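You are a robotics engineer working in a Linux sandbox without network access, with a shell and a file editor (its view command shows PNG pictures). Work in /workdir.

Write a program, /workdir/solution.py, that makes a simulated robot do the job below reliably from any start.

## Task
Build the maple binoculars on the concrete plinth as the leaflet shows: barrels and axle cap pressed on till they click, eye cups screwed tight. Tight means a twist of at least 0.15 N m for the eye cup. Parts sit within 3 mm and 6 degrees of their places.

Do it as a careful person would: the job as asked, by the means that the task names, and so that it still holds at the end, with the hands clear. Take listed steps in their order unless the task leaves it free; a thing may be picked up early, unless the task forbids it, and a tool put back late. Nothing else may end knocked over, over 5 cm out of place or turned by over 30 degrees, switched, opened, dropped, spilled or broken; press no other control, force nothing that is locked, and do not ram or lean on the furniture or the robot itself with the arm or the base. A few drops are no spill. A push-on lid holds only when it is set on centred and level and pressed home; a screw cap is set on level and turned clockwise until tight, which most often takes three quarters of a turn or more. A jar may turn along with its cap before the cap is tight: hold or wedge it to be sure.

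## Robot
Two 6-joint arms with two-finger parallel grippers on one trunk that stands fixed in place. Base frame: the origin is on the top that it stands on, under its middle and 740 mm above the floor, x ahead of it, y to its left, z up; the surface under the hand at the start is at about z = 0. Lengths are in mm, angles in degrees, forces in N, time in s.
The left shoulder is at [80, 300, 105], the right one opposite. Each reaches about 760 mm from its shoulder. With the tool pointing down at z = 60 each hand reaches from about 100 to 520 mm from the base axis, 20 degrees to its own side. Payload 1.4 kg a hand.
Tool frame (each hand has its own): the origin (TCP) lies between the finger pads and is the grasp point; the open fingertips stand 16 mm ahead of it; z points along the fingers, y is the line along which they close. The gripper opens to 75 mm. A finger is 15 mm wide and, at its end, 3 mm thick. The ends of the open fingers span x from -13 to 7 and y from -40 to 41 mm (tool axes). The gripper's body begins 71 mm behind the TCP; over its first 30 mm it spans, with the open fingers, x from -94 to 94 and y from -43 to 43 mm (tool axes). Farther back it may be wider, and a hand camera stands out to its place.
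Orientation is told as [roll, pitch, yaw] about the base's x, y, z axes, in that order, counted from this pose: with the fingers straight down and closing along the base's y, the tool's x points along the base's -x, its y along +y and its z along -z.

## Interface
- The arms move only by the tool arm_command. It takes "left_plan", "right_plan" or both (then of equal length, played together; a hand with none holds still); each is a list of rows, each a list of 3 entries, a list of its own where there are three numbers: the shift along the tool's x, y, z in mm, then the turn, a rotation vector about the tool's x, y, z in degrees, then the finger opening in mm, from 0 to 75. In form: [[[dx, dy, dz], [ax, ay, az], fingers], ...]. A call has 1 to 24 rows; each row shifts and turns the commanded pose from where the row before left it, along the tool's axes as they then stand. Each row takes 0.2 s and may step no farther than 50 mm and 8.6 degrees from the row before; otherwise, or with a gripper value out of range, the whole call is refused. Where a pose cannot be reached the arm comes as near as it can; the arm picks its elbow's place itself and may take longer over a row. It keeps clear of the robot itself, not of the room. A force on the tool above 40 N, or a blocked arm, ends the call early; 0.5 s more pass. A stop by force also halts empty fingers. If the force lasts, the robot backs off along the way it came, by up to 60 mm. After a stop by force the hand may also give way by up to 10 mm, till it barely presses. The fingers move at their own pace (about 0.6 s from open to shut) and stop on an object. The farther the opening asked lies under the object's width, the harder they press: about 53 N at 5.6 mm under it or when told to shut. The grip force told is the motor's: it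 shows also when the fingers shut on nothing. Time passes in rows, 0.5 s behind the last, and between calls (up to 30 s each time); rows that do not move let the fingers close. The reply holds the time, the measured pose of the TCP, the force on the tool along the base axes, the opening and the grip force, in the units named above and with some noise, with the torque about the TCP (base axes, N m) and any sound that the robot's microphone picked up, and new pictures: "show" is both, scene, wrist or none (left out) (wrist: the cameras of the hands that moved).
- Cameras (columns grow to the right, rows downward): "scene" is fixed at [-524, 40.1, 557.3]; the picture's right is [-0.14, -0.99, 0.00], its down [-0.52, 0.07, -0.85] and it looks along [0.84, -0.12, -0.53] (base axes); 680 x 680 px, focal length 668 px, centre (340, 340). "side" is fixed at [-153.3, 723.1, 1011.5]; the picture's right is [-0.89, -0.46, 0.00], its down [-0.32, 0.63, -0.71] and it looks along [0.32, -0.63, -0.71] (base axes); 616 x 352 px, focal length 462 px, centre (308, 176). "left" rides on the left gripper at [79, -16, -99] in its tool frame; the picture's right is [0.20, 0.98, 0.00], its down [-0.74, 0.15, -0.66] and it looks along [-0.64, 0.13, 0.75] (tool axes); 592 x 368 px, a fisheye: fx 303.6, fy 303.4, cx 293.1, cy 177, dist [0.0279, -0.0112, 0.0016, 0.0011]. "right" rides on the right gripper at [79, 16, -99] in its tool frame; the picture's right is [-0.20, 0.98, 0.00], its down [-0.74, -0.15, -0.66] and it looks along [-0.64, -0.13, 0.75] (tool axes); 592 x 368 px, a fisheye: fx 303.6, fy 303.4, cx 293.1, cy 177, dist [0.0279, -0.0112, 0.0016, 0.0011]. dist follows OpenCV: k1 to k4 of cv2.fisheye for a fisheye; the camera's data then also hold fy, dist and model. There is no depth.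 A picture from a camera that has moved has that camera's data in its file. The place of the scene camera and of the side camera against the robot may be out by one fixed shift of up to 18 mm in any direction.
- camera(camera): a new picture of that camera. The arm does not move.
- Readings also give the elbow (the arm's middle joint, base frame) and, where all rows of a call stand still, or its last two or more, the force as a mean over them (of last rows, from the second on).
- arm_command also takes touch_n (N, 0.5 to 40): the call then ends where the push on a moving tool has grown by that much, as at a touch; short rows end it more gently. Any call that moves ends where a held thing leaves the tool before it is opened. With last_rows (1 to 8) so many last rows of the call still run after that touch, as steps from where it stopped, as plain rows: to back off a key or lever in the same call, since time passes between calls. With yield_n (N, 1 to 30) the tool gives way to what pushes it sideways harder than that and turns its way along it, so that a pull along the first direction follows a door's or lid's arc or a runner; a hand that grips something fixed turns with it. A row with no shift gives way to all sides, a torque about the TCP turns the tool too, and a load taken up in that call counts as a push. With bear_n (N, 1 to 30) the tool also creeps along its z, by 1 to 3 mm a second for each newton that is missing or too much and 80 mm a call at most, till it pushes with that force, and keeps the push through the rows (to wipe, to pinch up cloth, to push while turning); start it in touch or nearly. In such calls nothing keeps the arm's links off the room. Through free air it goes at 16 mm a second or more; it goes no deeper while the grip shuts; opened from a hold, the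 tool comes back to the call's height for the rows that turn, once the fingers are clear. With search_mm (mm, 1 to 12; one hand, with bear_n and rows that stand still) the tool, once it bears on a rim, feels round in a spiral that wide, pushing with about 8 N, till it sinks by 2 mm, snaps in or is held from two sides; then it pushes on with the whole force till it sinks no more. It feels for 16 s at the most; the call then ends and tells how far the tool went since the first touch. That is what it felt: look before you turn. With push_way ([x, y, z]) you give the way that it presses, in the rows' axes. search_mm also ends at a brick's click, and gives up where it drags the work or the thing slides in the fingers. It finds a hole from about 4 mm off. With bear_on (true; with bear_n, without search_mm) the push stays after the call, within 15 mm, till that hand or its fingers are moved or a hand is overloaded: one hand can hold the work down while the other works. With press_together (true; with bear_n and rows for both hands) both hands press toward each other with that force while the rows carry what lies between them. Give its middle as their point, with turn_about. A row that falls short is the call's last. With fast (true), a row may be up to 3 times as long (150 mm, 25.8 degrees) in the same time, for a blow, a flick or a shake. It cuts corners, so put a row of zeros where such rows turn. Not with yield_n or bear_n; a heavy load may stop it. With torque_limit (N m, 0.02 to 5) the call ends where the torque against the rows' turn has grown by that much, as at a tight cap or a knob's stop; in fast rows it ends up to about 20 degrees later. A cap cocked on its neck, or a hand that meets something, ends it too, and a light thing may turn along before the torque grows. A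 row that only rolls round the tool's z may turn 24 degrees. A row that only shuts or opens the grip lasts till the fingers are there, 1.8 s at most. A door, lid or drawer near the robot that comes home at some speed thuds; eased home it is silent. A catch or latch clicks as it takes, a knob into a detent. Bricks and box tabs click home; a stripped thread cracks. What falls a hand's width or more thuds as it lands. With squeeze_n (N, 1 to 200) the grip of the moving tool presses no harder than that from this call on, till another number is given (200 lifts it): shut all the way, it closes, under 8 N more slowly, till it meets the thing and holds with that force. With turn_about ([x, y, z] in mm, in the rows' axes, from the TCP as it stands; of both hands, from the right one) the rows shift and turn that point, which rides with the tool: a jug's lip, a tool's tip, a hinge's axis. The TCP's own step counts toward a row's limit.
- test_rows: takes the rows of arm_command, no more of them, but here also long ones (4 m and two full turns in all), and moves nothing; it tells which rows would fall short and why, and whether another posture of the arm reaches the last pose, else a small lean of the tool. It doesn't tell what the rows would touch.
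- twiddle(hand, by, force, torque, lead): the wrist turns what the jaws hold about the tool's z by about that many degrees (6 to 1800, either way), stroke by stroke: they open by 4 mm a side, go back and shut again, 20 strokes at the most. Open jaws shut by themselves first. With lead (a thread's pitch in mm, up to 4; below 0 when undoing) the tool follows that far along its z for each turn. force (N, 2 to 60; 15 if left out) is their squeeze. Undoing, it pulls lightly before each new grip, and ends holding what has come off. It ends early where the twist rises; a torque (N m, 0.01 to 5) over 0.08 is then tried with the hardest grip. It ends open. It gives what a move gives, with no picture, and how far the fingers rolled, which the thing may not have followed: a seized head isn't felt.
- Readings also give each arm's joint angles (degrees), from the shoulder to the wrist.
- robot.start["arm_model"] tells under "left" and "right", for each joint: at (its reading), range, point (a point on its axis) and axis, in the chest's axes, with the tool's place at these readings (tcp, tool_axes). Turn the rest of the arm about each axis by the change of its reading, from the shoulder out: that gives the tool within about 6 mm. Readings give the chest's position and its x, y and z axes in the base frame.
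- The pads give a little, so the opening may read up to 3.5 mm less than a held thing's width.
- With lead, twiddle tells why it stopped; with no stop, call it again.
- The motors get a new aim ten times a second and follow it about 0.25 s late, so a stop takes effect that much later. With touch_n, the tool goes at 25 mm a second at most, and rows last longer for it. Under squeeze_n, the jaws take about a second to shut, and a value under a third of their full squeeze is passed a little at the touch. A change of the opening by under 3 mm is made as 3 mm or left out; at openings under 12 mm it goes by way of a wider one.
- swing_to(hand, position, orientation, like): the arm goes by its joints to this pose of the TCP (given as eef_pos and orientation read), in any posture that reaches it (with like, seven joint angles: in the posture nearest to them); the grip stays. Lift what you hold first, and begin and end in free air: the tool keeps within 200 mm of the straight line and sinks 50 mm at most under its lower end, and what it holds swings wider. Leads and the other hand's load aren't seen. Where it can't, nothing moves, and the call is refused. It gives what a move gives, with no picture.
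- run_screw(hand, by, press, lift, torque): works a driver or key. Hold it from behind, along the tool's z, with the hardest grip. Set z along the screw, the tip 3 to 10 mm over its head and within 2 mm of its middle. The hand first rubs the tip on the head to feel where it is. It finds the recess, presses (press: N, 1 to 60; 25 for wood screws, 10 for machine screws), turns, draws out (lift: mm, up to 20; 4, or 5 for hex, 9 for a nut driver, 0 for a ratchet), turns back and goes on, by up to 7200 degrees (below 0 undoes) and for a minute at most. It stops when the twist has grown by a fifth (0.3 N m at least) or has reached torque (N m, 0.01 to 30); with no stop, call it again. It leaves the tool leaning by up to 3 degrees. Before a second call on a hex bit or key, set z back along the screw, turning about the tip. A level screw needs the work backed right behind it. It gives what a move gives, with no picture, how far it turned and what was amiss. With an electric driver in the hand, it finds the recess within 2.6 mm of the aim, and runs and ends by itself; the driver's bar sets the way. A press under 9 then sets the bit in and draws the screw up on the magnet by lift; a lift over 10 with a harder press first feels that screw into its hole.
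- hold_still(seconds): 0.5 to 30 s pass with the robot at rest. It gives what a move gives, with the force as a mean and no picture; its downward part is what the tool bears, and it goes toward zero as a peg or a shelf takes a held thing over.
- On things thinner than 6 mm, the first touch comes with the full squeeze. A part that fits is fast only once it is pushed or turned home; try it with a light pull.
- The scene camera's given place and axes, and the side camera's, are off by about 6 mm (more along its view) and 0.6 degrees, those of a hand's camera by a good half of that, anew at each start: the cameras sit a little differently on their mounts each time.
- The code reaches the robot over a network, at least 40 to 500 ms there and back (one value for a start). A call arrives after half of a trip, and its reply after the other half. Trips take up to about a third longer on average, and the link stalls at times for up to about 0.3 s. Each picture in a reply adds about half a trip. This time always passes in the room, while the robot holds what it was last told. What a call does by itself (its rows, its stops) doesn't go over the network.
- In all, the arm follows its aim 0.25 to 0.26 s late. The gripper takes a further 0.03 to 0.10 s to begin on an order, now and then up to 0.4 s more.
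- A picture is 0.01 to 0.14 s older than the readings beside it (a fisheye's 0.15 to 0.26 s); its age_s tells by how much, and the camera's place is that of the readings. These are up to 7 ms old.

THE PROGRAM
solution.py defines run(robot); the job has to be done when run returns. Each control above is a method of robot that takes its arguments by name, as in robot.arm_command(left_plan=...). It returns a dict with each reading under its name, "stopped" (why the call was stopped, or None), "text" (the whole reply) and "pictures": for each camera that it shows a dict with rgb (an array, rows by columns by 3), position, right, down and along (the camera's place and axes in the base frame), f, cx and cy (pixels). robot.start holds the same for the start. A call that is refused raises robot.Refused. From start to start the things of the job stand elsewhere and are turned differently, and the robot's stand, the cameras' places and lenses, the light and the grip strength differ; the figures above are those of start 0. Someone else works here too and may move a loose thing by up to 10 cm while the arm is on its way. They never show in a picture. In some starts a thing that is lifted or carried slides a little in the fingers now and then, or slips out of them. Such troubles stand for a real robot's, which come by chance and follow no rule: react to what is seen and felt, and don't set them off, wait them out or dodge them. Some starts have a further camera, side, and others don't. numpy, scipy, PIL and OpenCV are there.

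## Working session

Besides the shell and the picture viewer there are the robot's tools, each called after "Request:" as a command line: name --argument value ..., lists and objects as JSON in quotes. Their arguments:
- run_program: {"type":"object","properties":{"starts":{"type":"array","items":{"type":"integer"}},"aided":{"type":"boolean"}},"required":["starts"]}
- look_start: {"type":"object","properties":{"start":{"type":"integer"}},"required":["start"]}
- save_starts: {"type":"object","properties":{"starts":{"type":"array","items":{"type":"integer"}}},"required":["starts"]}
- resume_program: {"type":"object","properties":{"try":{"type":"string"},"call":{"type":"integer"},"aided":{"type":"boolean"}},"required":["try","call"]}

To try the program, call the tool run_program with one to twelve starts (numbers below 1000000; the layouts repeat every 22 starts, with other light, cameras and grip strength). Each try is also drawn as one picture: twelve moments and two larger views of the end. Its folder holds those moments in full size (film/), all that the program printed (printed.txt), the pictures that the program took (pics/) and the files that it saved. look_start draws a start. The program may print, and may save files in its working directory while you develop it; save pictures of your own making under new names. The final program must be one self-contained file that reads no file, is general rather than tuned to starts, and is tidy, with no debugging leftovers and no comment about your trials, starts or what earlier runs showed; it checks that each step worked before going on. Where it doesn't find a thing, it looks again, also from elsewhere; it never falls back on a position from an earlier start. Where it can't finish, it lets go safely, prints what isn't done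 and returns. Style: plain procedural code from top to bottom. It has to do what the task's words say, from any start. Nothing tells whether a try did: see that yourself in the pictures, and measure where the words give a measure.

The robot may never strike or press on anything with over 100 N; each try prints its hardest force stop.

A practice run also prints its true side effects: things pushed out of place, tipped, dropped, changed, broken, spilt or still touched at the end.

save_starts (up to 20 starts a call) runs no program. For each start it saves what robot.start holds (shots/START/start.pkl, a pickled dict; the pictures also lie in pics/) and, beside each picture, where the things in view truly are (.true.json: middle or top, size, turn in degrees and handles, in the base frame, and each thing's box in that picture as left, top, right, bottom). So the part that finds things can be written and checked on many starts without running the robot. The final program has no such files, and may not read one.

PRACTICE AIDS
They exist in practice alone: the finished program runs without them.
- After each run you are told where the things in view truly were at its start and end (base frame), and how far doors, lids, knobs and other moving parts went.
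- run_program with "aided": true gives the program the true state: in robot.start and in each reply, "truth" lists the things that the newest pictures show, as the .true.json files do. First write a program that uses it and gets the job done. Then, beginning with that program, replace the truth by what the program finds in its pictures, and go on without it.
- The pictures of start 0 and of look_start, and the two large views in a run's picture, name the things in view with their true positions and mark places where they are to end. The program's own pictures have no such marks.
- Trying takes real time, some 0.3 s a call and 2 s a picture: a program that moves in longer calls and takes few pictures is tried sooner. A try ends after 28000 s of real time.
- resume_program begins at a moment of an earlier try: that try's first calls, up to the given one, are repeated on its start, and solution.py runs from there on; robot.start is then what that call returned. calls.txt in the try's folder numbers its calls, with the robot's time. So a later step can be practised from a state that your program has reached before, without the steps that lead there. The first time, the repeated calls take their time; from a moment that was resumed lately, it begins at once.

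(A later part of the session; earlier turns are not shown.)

```bash
cd /workdir; ls; wc -l src/* dev/*.py; cat build.py
```

```text
build.py
dev
kin0.py
mp.py
pics
runs
shots
solution.py
src
start0
t.py
tl.py
v
   239 src/1_base.py
   155 src/2_arm.py
   402 src/3_see.py
   112 src/4_find.py
   280 src/5_move.py
   203 src/6_survey.py
   180 src/7_hand.py
   148 src/8_build.py
    29 src/9_run.py
    59 dev/ba.py
    55 dev/ba2.py
    14 dev/ba3.py
    17 dev/ba4.py
    38 dev/dv.py
    23 dev/em.py
    19 dev/em2.py
    29 dev/em3.py
   106 dev/fit0.py
    15 dev/gr.py
    20 dev/gr2.py
    52 dev/gr3.py
   104 dev/hooks.py
     9 dev/jt.py
   106 dev/k.py
    20 dev/ov.py
    16 dev/sheet.py
  1748 dev/sol.py
    13 dev/t1.py
    16 dev/t2.py
     9 dev/t_survey.py
    16 dev/zoom.py
  4252 total
#!/usr/bin/env python3
# usage: build.py [devtail.py]  -> solution.py (and dev/sol.py without the tail)
import glob,sys
src=''.join(open(f).read() for f in sorted(glob.glob('/workdir/src/[0-9]*.py')))
open('/workdir/dev/sol.py','w').write(src)
if len(sys.argv)>1:
    if sys.argv[1]=='final': open('/workdir/solution.py','w').write(src)
    else: open('/workdir/solution.py','w').write(src+''.join('\n\n'+open(f).read() for f in sys.argv[1:]))
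print(len(src.split('\n')),'lines')
```

```bash
cd /workdir; cat src/1_base.py src/2_arm.py
```

```text
"""Builds the maple binoculars on the concrete plinth, as the leaflet shows.

The hand cameras find the parts by colour and outline. Every picture is matched
against edge models of the parts, and one Kalman filter keeps both the parts'
poses and the errors of the arms' readings. Each part is then gripped, measured
in the hand, lined up over its place, put on, and checked.

Lengths are in mm, angles in degrees, forces in N. A pose is a 4 x 4 matrix.
"""
import itertools
from types import SimpleNamespace as Record

import cv2
import numpy as np
from numpy.linalg import inv, norm
from scipy.linalg import block_diag
from scipy.spatial import ConvexHull

DEG = np.pi / 180
UP = np.array([0.0, 0.0, 1.0])
job = Record()  # all that is known about the robot and the table; filled by begin()


class Trouble(Exception):
    """A step has not worked."""


# ---------------------------------------------------------------- poses

def rotation(vector):
    return cv2.Rodrigues(np.array(vector, float) * DEG)[0]


def rotvec(matrix):
    return cv2.Rodrigues(np.ascontiguousarray(matrix[:3, :3]))[0].ravel() / DEG


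def shift(x=0.0, y=0.0, z=0.0):
    pose = np.eye(4)
    pose[:3, 3] = x, y, z
    return pose


def turn(axis, angle):
    """The pose, or array of poses, turned about axis 0, 1 or 2."""
    angle = np.asarray(angle, float) * DEG
    i, j = (axis + 1) % 3, (axis + 2) % 3
    pose = np.zeros(angle.shape + (4, 4))
    pose[..., axis, axis] = pose[..., 3, 3] = 1
    pose[..., i, i] = pose[..., j, j] = np.cos(angle)
    pose[..., j, i] = np.sin(angle)
    pose[..., i, j] = -np.sin(angle)
    return pose


def apply(pose, points):
    return points @ np.swapaxes(pose[..., :3, :3], -1, -2) + (
        pose[:3, 3] if pose.ndim == 2 else pose[..., None, :3, 3])


def nudge(pose, step):
    """The pose shifted by step[:3] and turned about its own origin by step[3:]."""
    moved = pose.copy()
    moved[:3, 3] += step[:3]
    moved[:3, :3] = rotation(step[3:]) @ pose[:3, :3]
    return moved


def gap(start, end):
    """The step that nudges start into end."""
    return np.r_[end[:3, 3] - start[:3, 3], rotvec(end[:3, :3] @ start[:3, :3].T)]


def lever(offset):
    """Maps a step of a body to the step of its point at this offset."""
    matrix = np.eye(6)
    matrix[:3, 3:] = np.cross(np.eye(3), offset).T * DEG
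    return matrix


def unit(vectors):
    return vectors / (norm(vectors, axis=-1, keepdims=True) + 1e-12)


def wrap(angle, period=360):
    return (angle + period / 2) % period - period / 2


def heading(vector):
    return np.arctan2(vector[1], vector[0]) / DEG


def slant(pose):
    """The angle between the pose's z and the vertical."""
    return np.arccos(np.clip(pose[2, 2], -1, 1)) / DEG


def grid(*axes):
    return np.stack(np.meshgrid(*axes, indexing="ij"), -1).reshape(-1, len(axes)).astype(float)


# ---------------------------------------------------------------- the shapes of the parts

AROUND = turn(2, np.arange(1, 360, 2))[:, :2, 0]


def solid(z0, z1, r0, r1=None, x=(0, 0), y=0, narrow=0.0, holes=()):
    """A layer of a part: all within a radius of a flat core, less round holes (x, radius).

    The radius goes from r0 at the bottom to r1 at the top, and loses narrow per mm of x.
    """
    return Record(z0=z0, z1=z1, r0=r0, r1=r0 if r1 is None else r1, x0=x[0], x1=x[1], y=y,
                  narrow=narrow, holes=holes)


def side_distance(layer, points):
    x, y, z = points[..., 0], np.abs(points[..., 1]), points[..., 2]
    core = np.minimum(np.maximum(x - 1.08 * layer.narrow * y, layer.x0), layer.x1)
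    radius = layer.r0 - layer.narrow * (core - layer.x0)
    if layer.r1 != layer.r0:
        radius = radius + np.interp(z, [layer.z0, layer.z1], [0, layer.r1 - layer.r0])
    return np.hypot(x - core, np.maximum(y - layer.y, 0)) - radius


def distance_to(layers, points):
    """The signed distance of points from a shape whose holes are filled."""
    nearest = np.full(points.shape[:-1], np.inf)
    for layer in layers:
        side = side_distance(layer, points)
        level = np.maximum(layer.z0 - points[..., 2], points[..., 2] - layer.z1)
        both = np.hypot(np.maximum(side, 0), np.maximum(level, 0))
        nearest = np.minimum(nearest, both + np.minimum(np.maximum(side, level), 0))
    return nearest


def filled(layers, points):
    result = np.zeros(len(points), bool)
    for layer in layers:
        inside = (side_distance(layer, points) < 0) & (points[:, 2] > layer.z0) & (points[:, 2] < layer.z1)
        for x, radius in layer.holes:
            inside &= np.hypot(points[:, 0] - x, points[:, 1]) > radius
        result |= inside
    return result


def outline(layer, radius):
    """The points of a layer's outline that face the directions AROUND."""
    x = np.where(AROUND[:, 0] > layer.narrow, layer.x1, layer.x0)
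    core = np.c_[x, np.sign(AROUND[:, 1]) * layer.y]
    return core + AROUND * (radius - layer.narrow * (x - layer.x0))[:, None]


def spread(loop, z, spacing):
    """Evenly spaced points on a closed line at height z, with their tangents."""
    loop = np.vstack([loop, loop[:1]])
    length = np.r_[0, np.cumsum(norm(np.diff(loop, axis=0), axis=1))]
    count = int(np.clip(length[-1] / spacing, 12, 110))
    at = (np.arange(count) + 0.5) * length[-1] / count
    before, after = (np.c_[np.interp(at + d, length, loop[:, 0]), np.interp(at + d, length, loop[:, 1]),
                           np.full(count, z)] for d in (-0.3, 0.3))
    return (before + after) / 2, unit(after - before) * length[-1] / count


def rims(layers):
    """Points on the sharp edges of a shape, and tangents as long as the points' spacing."""
    points, tangents = [], []
    for layer in layers:
        for z, radius in ((layer.z0, layer.r0), (layer.z1, layer.r1)):
            for loop in [outline(layer, radius)] + [AROUND * r + [x, 0] for x, r in layer.holes]:
                on, along = spread(loop, z, 2.5)
                out = np.cross(unit(along), UP)
                sharp = sum(filled(layers, on + 0.5 * a * out + 0.1 * b * UP).astype(int)
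                            for a in (-1, 1) for b in (-1, 1)) % 2 == 1
                points.append(on[sharp] + (0.5 * UP if z == 0 else 0))
                tangents.append(along[sharp])
    return np.vstack(points), np.vstack(tangents)


def packing(layers):
    """Balls that cover a shape's surface, as rows of x, y, z and radius."""
    rows = []
    for layer in layers:
        radius = max(layer.r0, layer.r1)
        spans = ((layer.x0 - radius, layer.x1 + radius), (-layer.y - radius, layer.y + radius), (layer.z0, layer.z1))
        rows.append(grid(*[np.linspace(a + 3, b - 3, int((b - a) / 9) + 2) if b - a > 9 else [(a + b) / 2]
                           for a, b in spans]))
    centres = np.vstack(rows)
    centres = centres[np.abs(distance_to(layers, centres) + 4) < 5]
    return np.c_[centres, np.full(len(centres), 5)]


def shape(colour, layers, period=0, lying=None):
    """A kind of part. It looks alike every period degrees about its z (0: round).

    lying is its slant and the height of its origin when it rests on its side.
    """
    points, tangents = rims(layers)
    hulls = [np.vstack([np.c_[outline(layer, r)[::6], np.full(30, z)]
                        for z, r in ((layer.z0, layer.r0), (layer.z1, layer.r1))]) for layer in layers]
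    skin = np.vstack(hulls)
    middle = (skin.min(0) + skin.max(0)) / 2
    return Record(colour=colour, layers=layers, period=period, lying=lying, rim=points, rim_along=tangents,
                  hulls=hulls, body=[hull for hull, layer in zip(hulls, layers) if layer.r0 > 5],
                  balls=packing(layers), skin=skin, middle=middle, size=norm(skin - middle, axis=1).max(),
                  height=layers[-1].z1)


def ring(colour, radius, height):
    return shape(colour, [solid(0, height, radius, holes=[(0, 3.9)])], lying=(90, radius))


BARREL_X, PIN_X = 52, 32  # from the middle of the plinth to a barrel and to an eyepiece pin
SHAPES = {
    "plinth": shape("concrete", [
        solid(0, 21.9, 5.2, x=(-90, 90), y=40),
        solid(21.9, 31.2, 5.2, x=(-90, 90), y=40, holes=[(-BARREL_X, 28.4), (BARREL_X, 28.4)])], period=180),
    "lens hood": shape("walnut", [
        solid(0, 24.4, 27.7, holes=[(0, 17.6)]), solid(24.4, 31.8, 23.2, holes=[(0, 21)])], lying=(90, 28)),
    "lens": shape("blue", [solid(0, 12.9, 20.4)], lying=(90, 20.5)),
    "barrel": shape("maple", [
        solid(0, 15.7, 27.6, 28.3, holes=[(0, 24.1)]), solid(15.7, 18.2, 28.3),
        solid(18.2, 52.5, 28.3, 21.4), solid(52.5, 74.5, 7.8)], lying=(100.6, 31.1)),
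    "bridge": shape("walnut", [
        solid(0, 8.8, 20.9, x=(-BARREL_X, BARREL_X), holes=[(-BARREL_X, 8.1), (BARREL_X, 8.1)]),
        solid(8.8, 17.3, 3.9, x=(-30, -30)), solid(8.8, 17.3, 3.9, x=(30, 30)), solid(8.8, 72.1, 3.3)], period=180),
    "prism housing": shape("maple", [
        solid(0, 31.2, 23.8, x=(0, 19.7), narrow=0.37), solid(31.2, 77.4, 3.3, x=(20, 20))], period=360),
    "yoke": shape("walnut", [
        solid(0, 9.7, 14.9, x=(-PIN_X, PIN_X), holes=[(-PIN_X, 4), (0, 4), (PIN_X, 4)])], period=180),
    "focus ring": ring("walnut", 12.9, 11.9),
    "dioptre ring": ring("red", 12.9, 11.0),
    "axle cap": shape("brass", [solid(0, 9.8, 8.0), solid(9.8, 13.9, 8.0, 4.7)], lying=(90, 8)),
    "long eyepiece": ring("maple", 12.0, 25.4),
    "short eyepiece": ring("maple", 12.0, 13.2),
    "eye cup": shape("black", [
        solid(0, 10.6, 12.8, holes=[(0, 4.3)]), solid(10.6, 14, 12.8, holes=[(0, 8.6)]),
        solid(14, 16.5, 15.2, holes=[(0, 8.6)])], lying=(80.5, 13)),
}
PAIRED = ("lens hood", "lens", "barrel", "prism housing", "eye cup")


# ---------------------------------------------------------------- the arms

JOINT_AXES = (2, 1, 1, 1, 0, 2)
LINKS = [shift(), shift(20, 0, 105.1), shift(0, 0, 264), shift(-60, 0, 245.05), shift(0, 0, 74), shift()]
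TOOL = shift(44, 0, 166.3)
DOWN = turn(1, 180)
LOWEST = np.array([-148, -88, 16, -88, -88, -118])
HIGHEST = np.array([148, 118, 175, 88, 88, 118])

# What lies between an arm's readings and its true pose: where its base stands, the joints' zeros, their
# give under load, their play, a rest that is new in each picture, and how the camera sits on its mount.
BASE, ZERO, FLEX, PLAY, JITTER, MOUNT = (slice(i, i + 6) for i in range(0, 36, 6))
ERROR_MEAN = np.array([0, 0, 0, 0, 0, 0,
                       0, 0, 0, 0, 0, 0,
                       0, 0.05, 0, 0.57, 1.0, 0,
                       -0.17, -0.05, -0.04, -0.08, -0.12, -0.1,
                       0, 0, 0, 0, 0, 0,
                       0, 0, 0, 0, 0, 0], float)
ERROR_SPREAD = np.array([6, 6, 6, 0.5, 0.5, 0.01,
                         1, 1, 1.5, 2.5, 2.5, 2.5,
                         0.01, 0.06, 0.1, 0.3, 0.5, 0.01,
                         0.06, 0.06, 0.06, 0.08, 0.08, 0.08,
                         0.04, 0.04, 0.05, 0.1, 0.1, 0.1,
                         2, 2, 2, 0.35, 0.35, 0.35])


def chain(base, joints):
    """The poses of the six links and of the tool, for one posture or an array of them."""
    poses = []
    for j, (link, axis) in enumerate(zip(LINKS, JOINT_AXES)):
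        base = base @ link @ turn(axis, joints[..., j])
        poses.append(base)
    return np.stack(poses + [base @ TOOL], -3)


def solve(base, tool):
    """The joint angles for a tool pose, or for an array of them; NaN where the arm is too short."""
    wrist = inv(base) @ tool @ inv(TOOL)
    x, y, z = (wrist[..., i, 3] for i in range(3))
    swivel = np.arctan2(y, x) / DEG
    hand = turn(2, -swivel) @ wrist
    pitch = np.arctan2(hand[..., 0, 2], hand[..., 2, 2]) % (2 * np.pi)
    out = np.hypot(x, y) - 20 - 74 * np.sin(pitch)
    up = z - 105.1 - 74 * np.cos(pitch)
    upper, fore = 264, np.hypot(60, 245.05)
    cosine = (out ** 2 + up ** 2 - upper ** 2 - fore ** 2) / (2 * upper * fore)
    bend = np.arccos(np.where(np.abs(cosine) <= 1, cosine, np.nan))
    shoulder = np.arctan2(out, up) - np.arctan2(fore * np.sin(bend), upper + fore * cosine)
    elbow = bend + np.arctan2(60, 245.05)
    return np.stack([swivel * DEG, shoulder, elbow, pitch - shoulder - elbow,
                     np.arcsin(-np.clip(hand[..., 1, 2], -1, 1)),
                     np.arctan2(hand[..., 1, 0], hand[..., 1, 1])], -1) / DEG


def joint_axes(poses):
    return np.stack([poses[..., j, :3, axis] for j, axis in enumerate(JOINT_AXES)], -2)


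def jacobian(poses, point):
    """How a point on the hand shifts and turns for a degree of each joint."""
    axes = joint_axes(poses)
    return np.vstack([np.cross(axes, point - poses[:6, :3, 3]).T * DEG, axes.T])


def loads(joints):
    """The torque of the arm's weight on each joint, in N m."""
    poses = chain(np.eye(4), joints)
    at = poses[..., :6, :3, 3]
    hand = (poses[..., 5, :, :] @ [8, 0, 70, 1])[..., None, :3]
    centres = np.concatenate([(at[..., :4, :] + at[..., 1:5, :]) / 2, at[..., 4:5, :], hand], -2)
    weights = 9.81 * np.array([0, 1.2, 1.0, 0.4, 0.4, 0.6])[:, None]
    carried = np.triu(np.ones((6, 6)))
    moments = carried @ (centres * weights) - at * (carried @ weights)
    return (np.cross(moments, -UP) * joint_axes(poses)).sum(-1) / 1000


def true_base(arm):
    return nudge(arm.base, arm.error[BASE])


def joint_error(arm, joints, lean):
    return arm.error[ZERO] + arm.error[FLEX] * loads(joints) + arm.error[PLAY] * lean + arm.error[JITTER]


def posture(arm):
    """The joint angles as they truly stand."""
    return arm.read + joint_error(arm, arm.read, arm.lean)


def tool_pose(arm, joints=None):
    return chain(true_base(arm), posture(arm) if joints is None else joints)[..., 6, :, :]


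def mount(arm):
    return nudge(arm.mount, arm.error[MOUNT])


def slack(arm, joints):
    """How far the postures are from the nearest joint limit."""
    read = joints - arm.error[ZERO]
    return np.nan_to_num(np.minimum(read - LOWEST, HIGHEST - read).min(-1), nan=-99)


def pointing(yaw, tilt):
    """The tool with level closing line, its fingers leaning by tilt towards the heading yaw."""
    return turn(2, yaw) @ turn(1, -np.asarray(tilt)) @ DOWN


# ---------------------------------------------------------------- the shape of the hand

# Cuts through a finger: z, x of its back, and its inner and outer face counted from the half opening.
FINGER = np.array([(16, -5.5, 0, 2.7), (-10.8, -29, 1.2, 7.6), (-33, -48, 2.1, 16.7), (-58, -80, 3, 27)])
FINGER_FRONT = 7


def convex(corners):
    return Record(corners=corners, faces=np.unique(ConvexHull(corners).equations.round(4), axis=0))


def finger_piece(cuts, side):
    return convex(np.vstack([grid([back, FINGER_FRONT], [side * inner, side * outer], [z])
                             for z, back, inner, outer in cuts]))


FINGER_PIECES = [(side, finger_piece(cuts, side)) for side in (-1, 1) for cuts in (FINGER[:2], FINGER[1:])]
HAND_PIECES = FINGER_PIECES + [(0, convex(grid([-10, 14], [-66, 66], [-100, -58])))]


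def balls_along(start, end, radius, side=0, spacing=None):
    """Rows of x, y, z, radius, and the side of the finger that they move with."""
    count = int(np.ceil(norm(np.subtract(end, start)) / (spacing or radius))) + 1
    return np.c_[np.linspace(start, end, count), np.tile([radius, side], (count, 1))]


def finger_balls(side):
    rows = []
    for z in (14.6, 11, 6, 0, -7, -15, -25, -36, -48):
        back, inner, outer = (np.interp(-z, -FINGER[:, 0], FINGER[:, i]) for i in (1, 2, 3))
        radius, y = (outer - inner) / 2, side * (outer + inner) / 2
        rows.append(balls_along((back + radius, y, z), (FINGER_FRONT - radius, y, z), radius, side, 2 * radius + 1.5))
    return np.vstack(rows)


def hand_balls(camera):
    body = [balls_along((x, -42, -80), (x, 42, -80), 24, spacing=28) for x in (-72, -40, -8)]
    return np.vstack([finger_balls(-1), finger_balls(1)] + body + [
        balls_along((-44, 0, -120), (-44, 0, -166), 42), balls_along(camera, camera, 22),
        balls_along((0, camera[1], -130), (60, camera[1], -112), 14, spacing=20)])


LINK_BALLS = {1: balls_along((0, 0, 70), (0, 0, 230), 40),
              2: np.vstack([balls_along((0, 0, 0), (-55, 0, 25), 60), balls_along((-60, 0, 65), (-60, 0, 245), 40)]),
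              3: np.vstack([balls_along((0, 0, 37), (0, 0, 74), 40), balls_along((-35, 0, 74), (-60, 0, 74), 38)])}
```

```bash
cd /workdir; cat src/3_see.py
```

```text
# ---------------------------------------------------------------- pictures

# Log red/green and log blue/green, counted from those of the table top.
COLOURS = {"table": (0, 0), "grey": (0.16, 0.12), "concrete": (0.2, -0.04), "maple": (0.31, -0.13),
           "walnut": (0.52, -0.21), "red": (1.1, 0.02), "blue": (-0.45, 0.6), "brass": (0.42, -0.8),
           "floor": (-0.05, 0.22)}
COLOUR_INDEX = {name: i for i, name in enumerate(list(COLOURS) + ["black"])}


def picture_pose(picture):
    left, _, right = np.linalg.svd(np.array([picture["right"], picture["down"], picture["along"]]).T)
    pose = shift(*picture["position"])
    pose[:3, :3] = left @ right
    return pose


def colour_map(rgb, camera):
    """Names each pixel's colour. The table top is the reference, which takes out the camera's cast."""
    light = np.log(cv2.GaussianBlur(rgb.astype(np.float32), (0, 0), 1.0) + 6)
    red, blue, green = light[..., 0] - light[..., 1], light[..., 2] - light[..., 1], light[..., 1]
    table = (red < -0.07) & (red > -0.35) & (blue < 0.03) & (blue > -0.3) & (green > 3.8)
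    if table.mean() > 0.1 or camera not in job.table_colour:
        job.table_colour[camera] = [np.median(c[table]) if table.any() else usual
                                    for c, usual in ((red, -0.15), (blue, -0.09), (green, 4.6))]
    red, blue, green = (c - own for c, own in zip((red, blue, green), job.table_colour[camera]))
    names = np.argmin([(red - a) ** 2 + (blue - b) ** 2 for a, b in COLOURS.values()], 0).astype(np.uint8)
    names[(names <= COLOUR_INDEX["concrete"]) & (names > 0) & (green < -0.35)] = COLOUR_INDEX["black"]
    names[(names == 0) & (green < -1.1)] = COLOUR_INDEX["black"]
    return names


def new_view(picture, camera):
    rgb = np.asarray(picture["rgb"])
    view = Record(focal=np.array([picture["f"], picture.get("fy", picture["f"])]),
                  centre=np.array([picture["cx"], picture["cy"]]), dist=picture.get("dist"),
                  limit=np.array(rgb.shape[1::-1]) - 1, pose=picture_pose(picture), arm=job.arms.get(camera),
                  tone=cv2.GaussianBlur(np.sqrt(rgb.astype(np.float32) + 6), (0, 0), 0.5),
                  colours=colour_map(rgb, camera), light=job.table_colour[camera][2],
                  hand=np.zeros(rgb.shape[:2], np.uint8), seen={})
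    if view.arm:
        view.read = solve(view.arm.base, view.pose @ inv(view.arm.mount))
        view.lean, view.width = view.arm.lean, view.arm.width
        for side, piece in HAND_PIECES:
            corners = apply(inv(mount(view.arm)) @ shift(y=side * view.width / 2), piece.corners)
            between = np.linspace(corners[:, None], corners[None], 7).reshape(-1, 3)
            paint(view.hand, project(view, between[between[:, 2] > 1]))
        view.hand = cv2.dilate(view.hand, np.ones((7, 7)))
    return view


def fisheye_gain(view, angle):
    return 1 + np.polyval(list(view.dist)[::-1] + [0], angle ** 2)


def project(view, points):
    """The pixels of points that are given in the camera's axes."""
    if view.dist is None:
        scale = 1 / np.maximum(points[..., 2], 1)
    else:
        off = np.hypot(points[..., 0], points[..., 1]) + 1e-9
        angle = np.arctan2(off, points[..., 2])
        scale = angle * fisheye_gain(view, np.minimum(angle, 1.5)) / off
    return points[..., :2] * scale[..., None] * view.focal + view.centre


def on_level(view, pixels, z):
    """Where the pixels' rays meet the height z; far away for rays that do not go down."""
    flat = (np.asarray(pixels, float) - view.centre) / view.focal
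    off = norm(flat, axis=-1, keepdims=True)
    angle = np.arctan(off)
    if view.dist is not None:
        for _ in range(5):
            angle = off / fisheye_gain(view, angle)
    ray = np.concatenate([unit(flat) * np.sin(angle), np.cos(angle)], -1) @ view.pose[:3, :3].T
    return view.pose[:3, 3] + ray * np.abs(view.pose[2, 3] - z) / np.maximum(-ray[..., 2:], 0.01)


def within(view, pixels, border=0):
    return ((pixels >= border) & (pixels <= view.limit - border)).all(-1)


def sample(image, pixels):
    x, y = (np.clip(pixels[..., i] + 0.5, 0, image.shape[1 - i] - 1).astype(int) for i in (0, 1))
    return image[y, x]


def paint(mask, pixels):
    cv2.fillConvexPoly(mask, cv2.convexHull(np.round(pixels * 8).astype(np.int32)), 1, shift=3)


def silhouette(view, hulls, pose):
    """The mask of a shape at this pose in the camera's axes."""
    mask = np.zeros_like(view.hand)
    for hull in hulls:
        paint(mask, project(view, apply(pose, hull)))
    return mask


# ---------------------------------------------------------------- what a picture should show

def place_camera(view):
    """Updates the view's pose, and how that pose depends on the arm's errors."""
    arm = view.arm
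    poses = chain(true_base(arm), view.read + joint_error(arm, view.read, view.lean))
    view.pose = poses[6] @ mount(arm)
    joints = jacobian(poses, view.pose[:3, 3])
    view.by_error = np.hstack([lever(view.pose[:3, 3] - true_base(arm)[:3, 3]), joints, joints * loads(view.read),
                               joints * view.lean, joints, block_diag(poses[6, :3, :3], poses[6, :3, :3])])


def world_pose(part):
    """A held part's pose is kept in the axes of that hand's camera."""
    return tool_pose(part.holder) @ mount(part.holder) @ part.pose if part.holder else part.pose


def seen_pose(view, part):
    return part.pose if part.holder and part.holder is view.arm else inv(view.pose) @ world_pose(part)


def seen_by_state(view, part):
    """How the part's pose in the camera's axes depends on the filter's state."""
    matrix = np.zeros((6, len(job.doubt)))
    if part.holder:
        matrix[:, part.slot] = np.eye(6)
    else:
        axes = block_diag(view.pose[:3, :3].T, view.pose[:3, :3].T)
        matrix[:, part.slot] = axes
        matrix[:, view.arm.slot] = -axes @ lever(part.pose[:3, 3] - view.pose[:3, 3]) @ view.by_error
    return matrix


def edges(form, eye):
    """The rims of a shape and the lines where its sides turn away from the eye."""
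    points, tangents = [form.rim], [form.rim_along]
    for layer in form.layers:
        foot, rise, grow = outline(layer, layer.r0), layer.z1 - layer.z0, layer.r1 - layer.r0
        facing = ((eye[:2] - foot) * AROUND).sum(1) > grow / rise * (eye[2] - layer.z0)
        count = int(rise / 2)
        for i in np.flatnonzero(facing != np.roll(facing, 1)):
            along = np.r_[AROUND[i] * grow, rise] / count
            points.append(np.r_[foot[i], layer.z0] + (np.arange(count)[:, None] + 0.5) * along)
            tangents.append(np.tile(along, (count, 1)))
    return np.vstack(points), np.vstack(tangents)


def behind_layers(layers, points, eye, margin):
    """Which points the layers, grown by the margin, hide from the eye."""
    way = eye - points
    way[np.abs(way) < 1e-6] = 1e-6
    start = 0.5 / norm(way, axis=1)
    flat = (way[:, :2] ** 2).sum(1)
    hidden = np.zeros(len(points), bool)
    for layer in layers:
        ends = (np.array([[layer.z0 + 0.1], [layer.z1 - 0.1]]) - points[:, 2]) / way[:, 2]
        enter, leave = np.maximum(ends.min(0), start), np.minimum(ends.max(0), 1)
        closest = [((x - points[:, 0]) * way[:, 0] - points[:, 1] * way[:, 1]) / flat for x in {layer.x0, layer.x1}]
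        steps = np.minimum(np.maximum([enter, leave, -points[:, 1] / way[:, 1]] + closest, enter), leave)
        on = points + steps[..., None] * way
        blocked = (enter < leave) & (side_distance(layer, on).min(0) < margin)
        for x, radius in layer.holes:
            blocked &= np.hypot(on[:2, :, 0] - x, on[:2, :, 1]).max(0) > radius - margin
        hidden |= blocked
    return hidden


def behind_hand(arm, width, points):
    """Which points, given in the camera's axes, the hand hides."""
    hidden = np.zeros(len(points), bool)
    for side, piece in HAND_PIECES:
        camera = shift(y=-side * width / 2) @ mount(arm)
        room = 1.0 - piece.faces[:, 3] - piece.faces[:, :3] @ camera[:3, 3]
        rate = points @ camera[:3, :3].T @ piece.faces[:, :3].T + 1e-9
        enter = np.where(rate < 0, room / rate, 0).max(1)
        hidden |= enter < np.where(rate > 0, room / rate, 1).min(1).clip(max=1)
    return hidden


def visible_edges(view, part, pose):
    eye = inv(pose)[:3, 3]
    points, tangents = edges(part.form, eye)
    seen = apply(pose, points)
    keep = within(view, project(view, seen), 4)
    keep[keep] = ~behind_layers(part.form.layers, points[keep], eye, -0.15)
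    keep[keep] = ~behind_hand(view.arm, view.width, seen[keep])
    middle = apply(pose, part.form.middle)
    for other in job.parts:
        if other is part or not keep.any():
            continue
        other_pose = seen_pose(view, other)
        centre = apply(other_pose, other.form.middle)
        along = np.clip(centre @ middle / (middle @ middle), 0, 1)
        if norm(centre - along * middle) < other.form.size + part.form.size:
            back = inv(other_pose)
            keep[keep] = ~behind_layers(other.form.layers, apply(back, seen[keep]), back[:3, 3], 0.5)
    return points[keep], tangents[keep]


# ---------------------------------------------------------------- matching edges

def crossing(view, pose, points, tangents):
    """For edge points: pixel, direction across the edge, length in pixels, and pixels across per step of the pose."""
    seen, along = apply(pose, points), tangents @ pose[:3, :3].T
    normal = unit(np.cross(seen, along))
    pixels, across, ahead = project(view, np.stack([seen, seen + 0.1 * normal, seen + 0.1 * along]))
    rate = 10 * norm(across - pixels, axis=1)[:, None]
    by_step = rate * np.c_[normal, np.cross(seen - pose[:3, 3], normal) * DEG]
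    return pixels, unit(across - pixels), 10 * norm(ahead - pixels, axis=1), by_step


def contrast(tone, pixels, across):
    """How strongly brightness and colour change across the edge at these pixels (points x samples x 2)."""
    along = across[:, None, ::-1] * [1, -1]
    change = 0
    for aside, sign in itertools.product((-0.7, 0.7), (-0.5, 0.5)):
        at = (pixels + aside * along + sign * across[:, None]).astype(np.float32)
        change = change + sign * cv2.remap(tone, at, None, cv2.INTER_LINEAR, borderMode=cv2.BORDER_REPLICATE)
    grey = change.mean(-1, keepdims=True)
    return np.sqrt(grey[..., 0] ** 2 + 2 * ((change - grey) ** 2).sum(-1))


def nearest_edge(view, pixels, across, reach):
    """How far across each point the likeliest edge lies, and how strong it is."""
    offsets = np.arange(-reach - 0.5, reach + 0.51, 0.5)
    strength = contrast(view.tone, pixels[:, None] + across[:, None] * offsets[:, None], across)
    left, here, right = strength[:, :-2], strength[:, 1:-1], strength[:, 2:]
    peaks = here * (here >= left) * (here > right)
    best = (np.arange(len(pixels)), (peaks * np.exp(-(offsets[1:-1] / reach) ** 2)).argmax(1))
    fine = 0.25 * (left - right)[best] / np.minimum((left - 2 * here + right)[best], -1e-6)
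    return offsets[1:-1][best[1]] + np.clip(fine, -0.25, 0.25), peaks[best]


def best_shift(view, pixels, across, doubt, reach):
    """The shift in the picture that lays the edge points best on edges."""
    some = slice(None, None, len(pixels) // 100 + 1)
    shifts = grid(*[np.linspace(-reach, reach, int(min(2 * reach + 1, 51)))] * 2)
    unlikely = ((shifts @ inv(doubt + np.eye(2))) * shifts).sum(1)
    shifts, unlikely = shifts[unlikely < 14], unlikely[unlikely < 14]
    strength = contrast(view.tone, pixels[some, None] + shifts, across[some])
    return shifts[(np.minimum(strength, 0.45).mean(0) * (1 - 0.015 * unlikely)).argmax()]


def match(view, part, pose, doubt, farthest=45):
    """Fits the part's edges to the picture, from a pose in the camera's axes that has this covariance.

    Gives the step from that pose, the picture's evidence as information and pull, and the share of edges found.
    """
    points, tangents = visible_edges(view, part, pose)
    if len(points) < 12:
        return None
    pixels, across, length, by_step = crossing(view, pose, points, tangents)
    if length.sum() < 30:
        return None
    step, reaches = np.zeros(6), (2.5, 1.5, 1.5)
    loose = np.sqrt(((by_step @ doubt) * by_step).sum(1).max())
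    if loose > 1.0:
        middle = apply(pose, points.mean(0))
        moves = (project(view, middle + np.eye(3)) - project(view, middle)).T @ lever(middle - pose[:3, 3])[:3]
        spread_px = moves @ doubt @ moves.T
        found = best_shift(view, pixels, across, spread_px, min(3 * loose, farthest))
        step, reaches = doubt @ moves.T @ inv(spread_px + 0.3 * np.eye(2)) @ found, (4, 3, 2.5, 2, 1.5, 1.5)
    for reach in reaches:
        pixels, across, length, by_step = crossing(view, nudge(pose, step), points, tangents)
        offset, strength = nearest_edge(view, pixels, across, reach)
        weight = np.minimum(length / 3, 1) * np.clip((strength - 0.12) / 0.5, 0, 1) / 0.4 ** 2
        wanted, miss = offset + by_step @ step, offset
        for scale in (reach / 2, reach / 3, reach / 4):
            weighed = by_step.T * weight / (1 + (miss / scale) ** 2)
            information, pull = weighed @ by_step, weighed @ wanted
            step = np.linalg.solve(np.eye(6) + doubt @ information, doubt @ pull)
            miss = wanted - by_step @ step
    good = (np.abs(miss) < 0.7) & (strength > 0.2)
    return Record(step=step, pose=nudge(pose, step), information=information, pull=pull,
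                  share=length[good].sum() / length.sum(), length=length[good].sum())


def colour_share(view, part, pose, colour):
    """The share of the part's open surface that shows this colour."""
    mask = cv2.erode(silhouette(view, part.form.body, pose), np.ones((3, 3))) > view.hand
    return np.mean(view.colours[mask] == COLOUR_INDEX[colour]) if mask.sum() > 15 else np.nan


# ---------------------------------------------------------------- the filter

def correct(by_state, information, pull):
    """One Kalman update of the arms' errors and the parts' poses."""
    shared = job.doubt @ by_state.T
    gain = shared @ inv(np.eye(len(pull)) + information @ by_state @ shared)
    change = gain @ pull
    job.doubt -= gain @ information @ shared.T
    job.doubt = (job.doubt + job.doubt.T) / 2
    for arm in job.arms.values():
        arm.error = arm.error + change[arm.slot]
    for part in job.parts:
        part.pose = nudge(part.pose, change[part.slot])


def set_doubt(slot, spreads):
    job.doubt[slot, :] = job.doubt[:, slot] = 0
    job.doubt[slot, slot] = np.diag(np.square(spreads))


def looseness(part, spreads):
    """The covariance of a part's pose for these spreads along and about the table's axes."""
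    axes = world_pose(part)[:3, :3] @ part.pose[:3, :3].T
    spin = part.pose[:3, 2] * (part.form.period == 0)
    factor = block_diag(axes.T, (np.eye(3) - np.outer(spin, spin)) @ axes.T) * spreads
    return factor @ factor.T


def add_doubt(part, spreads):
    job.doubt[part.slot, part.slot] += looseness(part, spreads)


def reset_doubt(part, spreads):
    set_doubt(part.slot, np.zeros(6))
    add_doubt(part, spreads)


def evidence(view, part, fit):
    """A fit's information and pull, allowing for the bias that blur gives to the edges of small things."""
    ray = apply(fit.pose, part.form.middle)
    pixel = norm(ray) / view.focal[0]
    bias = block_diag(np.eye(3) * (0.05 + 0.2 * pixel) ** 2 + np.outer(ray, ray) * (0.15 * pixel / part.form.size) ** 2,
                      np.eye(3) * (0.3 * pixel / part.form.size / DEG) ** 2)
    damping = inv(np.eye(6) + fit.information @ bias)
    return damping @ fit.information, damping @ fit.pull


def use_fit(view, part, fit):
    correct(seen_by_state(view, part), *evidence(view, part, fit))
    place_camera(view)
    view.seen[part.number] = fit


def try_part(view, part, farthest=45):
    by_state = seen_by_state(view, part)
    return match(view, part, seen_pose(view, part), by_state @ job.doubt @ by_state.T, farthest)


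def in_picture(view, part):
    middle = apply(seen_pose(view, part), part.form.middle)
    return norm(middle) < 40 * part.form.size and within(view, project(view, middle), -300 * part.form.size / norm(middle))


SLIP = [0.7, 0.7, 3, 3, 3, 1]  # how a part may slide in the fingers


def follow_held(view, part):
    """Keeps the pose that a held part had when it was gripped, unless the picture plainly shows that it has slid."""
    own = job.doubt[part.slot, part.slot]
    loose = own + looseness(part, SLIP)
    fit = match(view, part, part.pose, loose)
    if not fit or fit.share < 0.45:
        return
    information, pull = evidence(view, part, fit)
    gains = [pull @ doubt @ np.linalg.solve(np.eye(6) + information @ doubt, pull) for doubt in (own, loose)]
    view.seen[part.number] = fit
    if gains[1] - gains[0] > 12:
        add_doubt(part, SLIP)
        use_fit(view, part, fit)


def try_nearby(view, part, fit):
    """A loose part that fits badly may have been shifted or turned a little. Gives the better fit."""
    by_state = seen_by_state(view, part)
    spreads, kept = [4, 4, 0, 0, 0, 8], part.pose
    doubt = by_state @ job.doubt @ by_state.T + by_state[:, part.slot] @ looseness(part, spreads) @ by_state[:, part.slot].T
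    for angle in (0, -18, 18) if part.form.period else (0,):
        pose = nudge(kept, np.r_[0, 0, 0, 0, 0, angle])
        other = match(view, part, inv(view.pose) @ pose, doubt)
        if other and other.share > max(fit.share + 0.15, 0.65):
            part.pose, fit = pose, other
    if part.pose is not kept:
        add_doubt(part, spreads)
    return fit


def absorb(view):
    """Matches the known parts in a hand's picture, the plainest first. Forgets loose ones that are plainly gone."""
    arm = view.arm
    arm.error[JITTER] = 0
    set_doubt(slice(arm.slot.start + JITTER.start, arm.slot.start + JITTER.stop), ERROR_SPREAD[JITTER])
    place_camera(view)
    view.seen = {}
    if held_by(arm):
        follow_held(view, held_by(arm))
    missed = []
    for part in sorted(job.parts, key=lambda part: norm(seen_pose(view, part)[:3, 3]) / part.form.size):
        if not part.holder and in_picture(view, part):
            fit = try_part(view, part)
            if fit and fit.share < 0.7 and job.surveyed and not part.built:
                fit = try_nearby(view, part, fit)
            if fit and fit.share > 0.5 and not colour_share(view, part, fit.pose, "table") > 0.6:
                use_fit(view, part, fit)
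            elif fit and not part.built:
                missed.append(part)
    for part in missed:
        pose = seen_pose(view, part)
        if job.surveyed and norm(pose[:3, 3]) < 20 * part.form.size and colour_share(view, part, pose, "table") > 0.6:
            forget(part)
```

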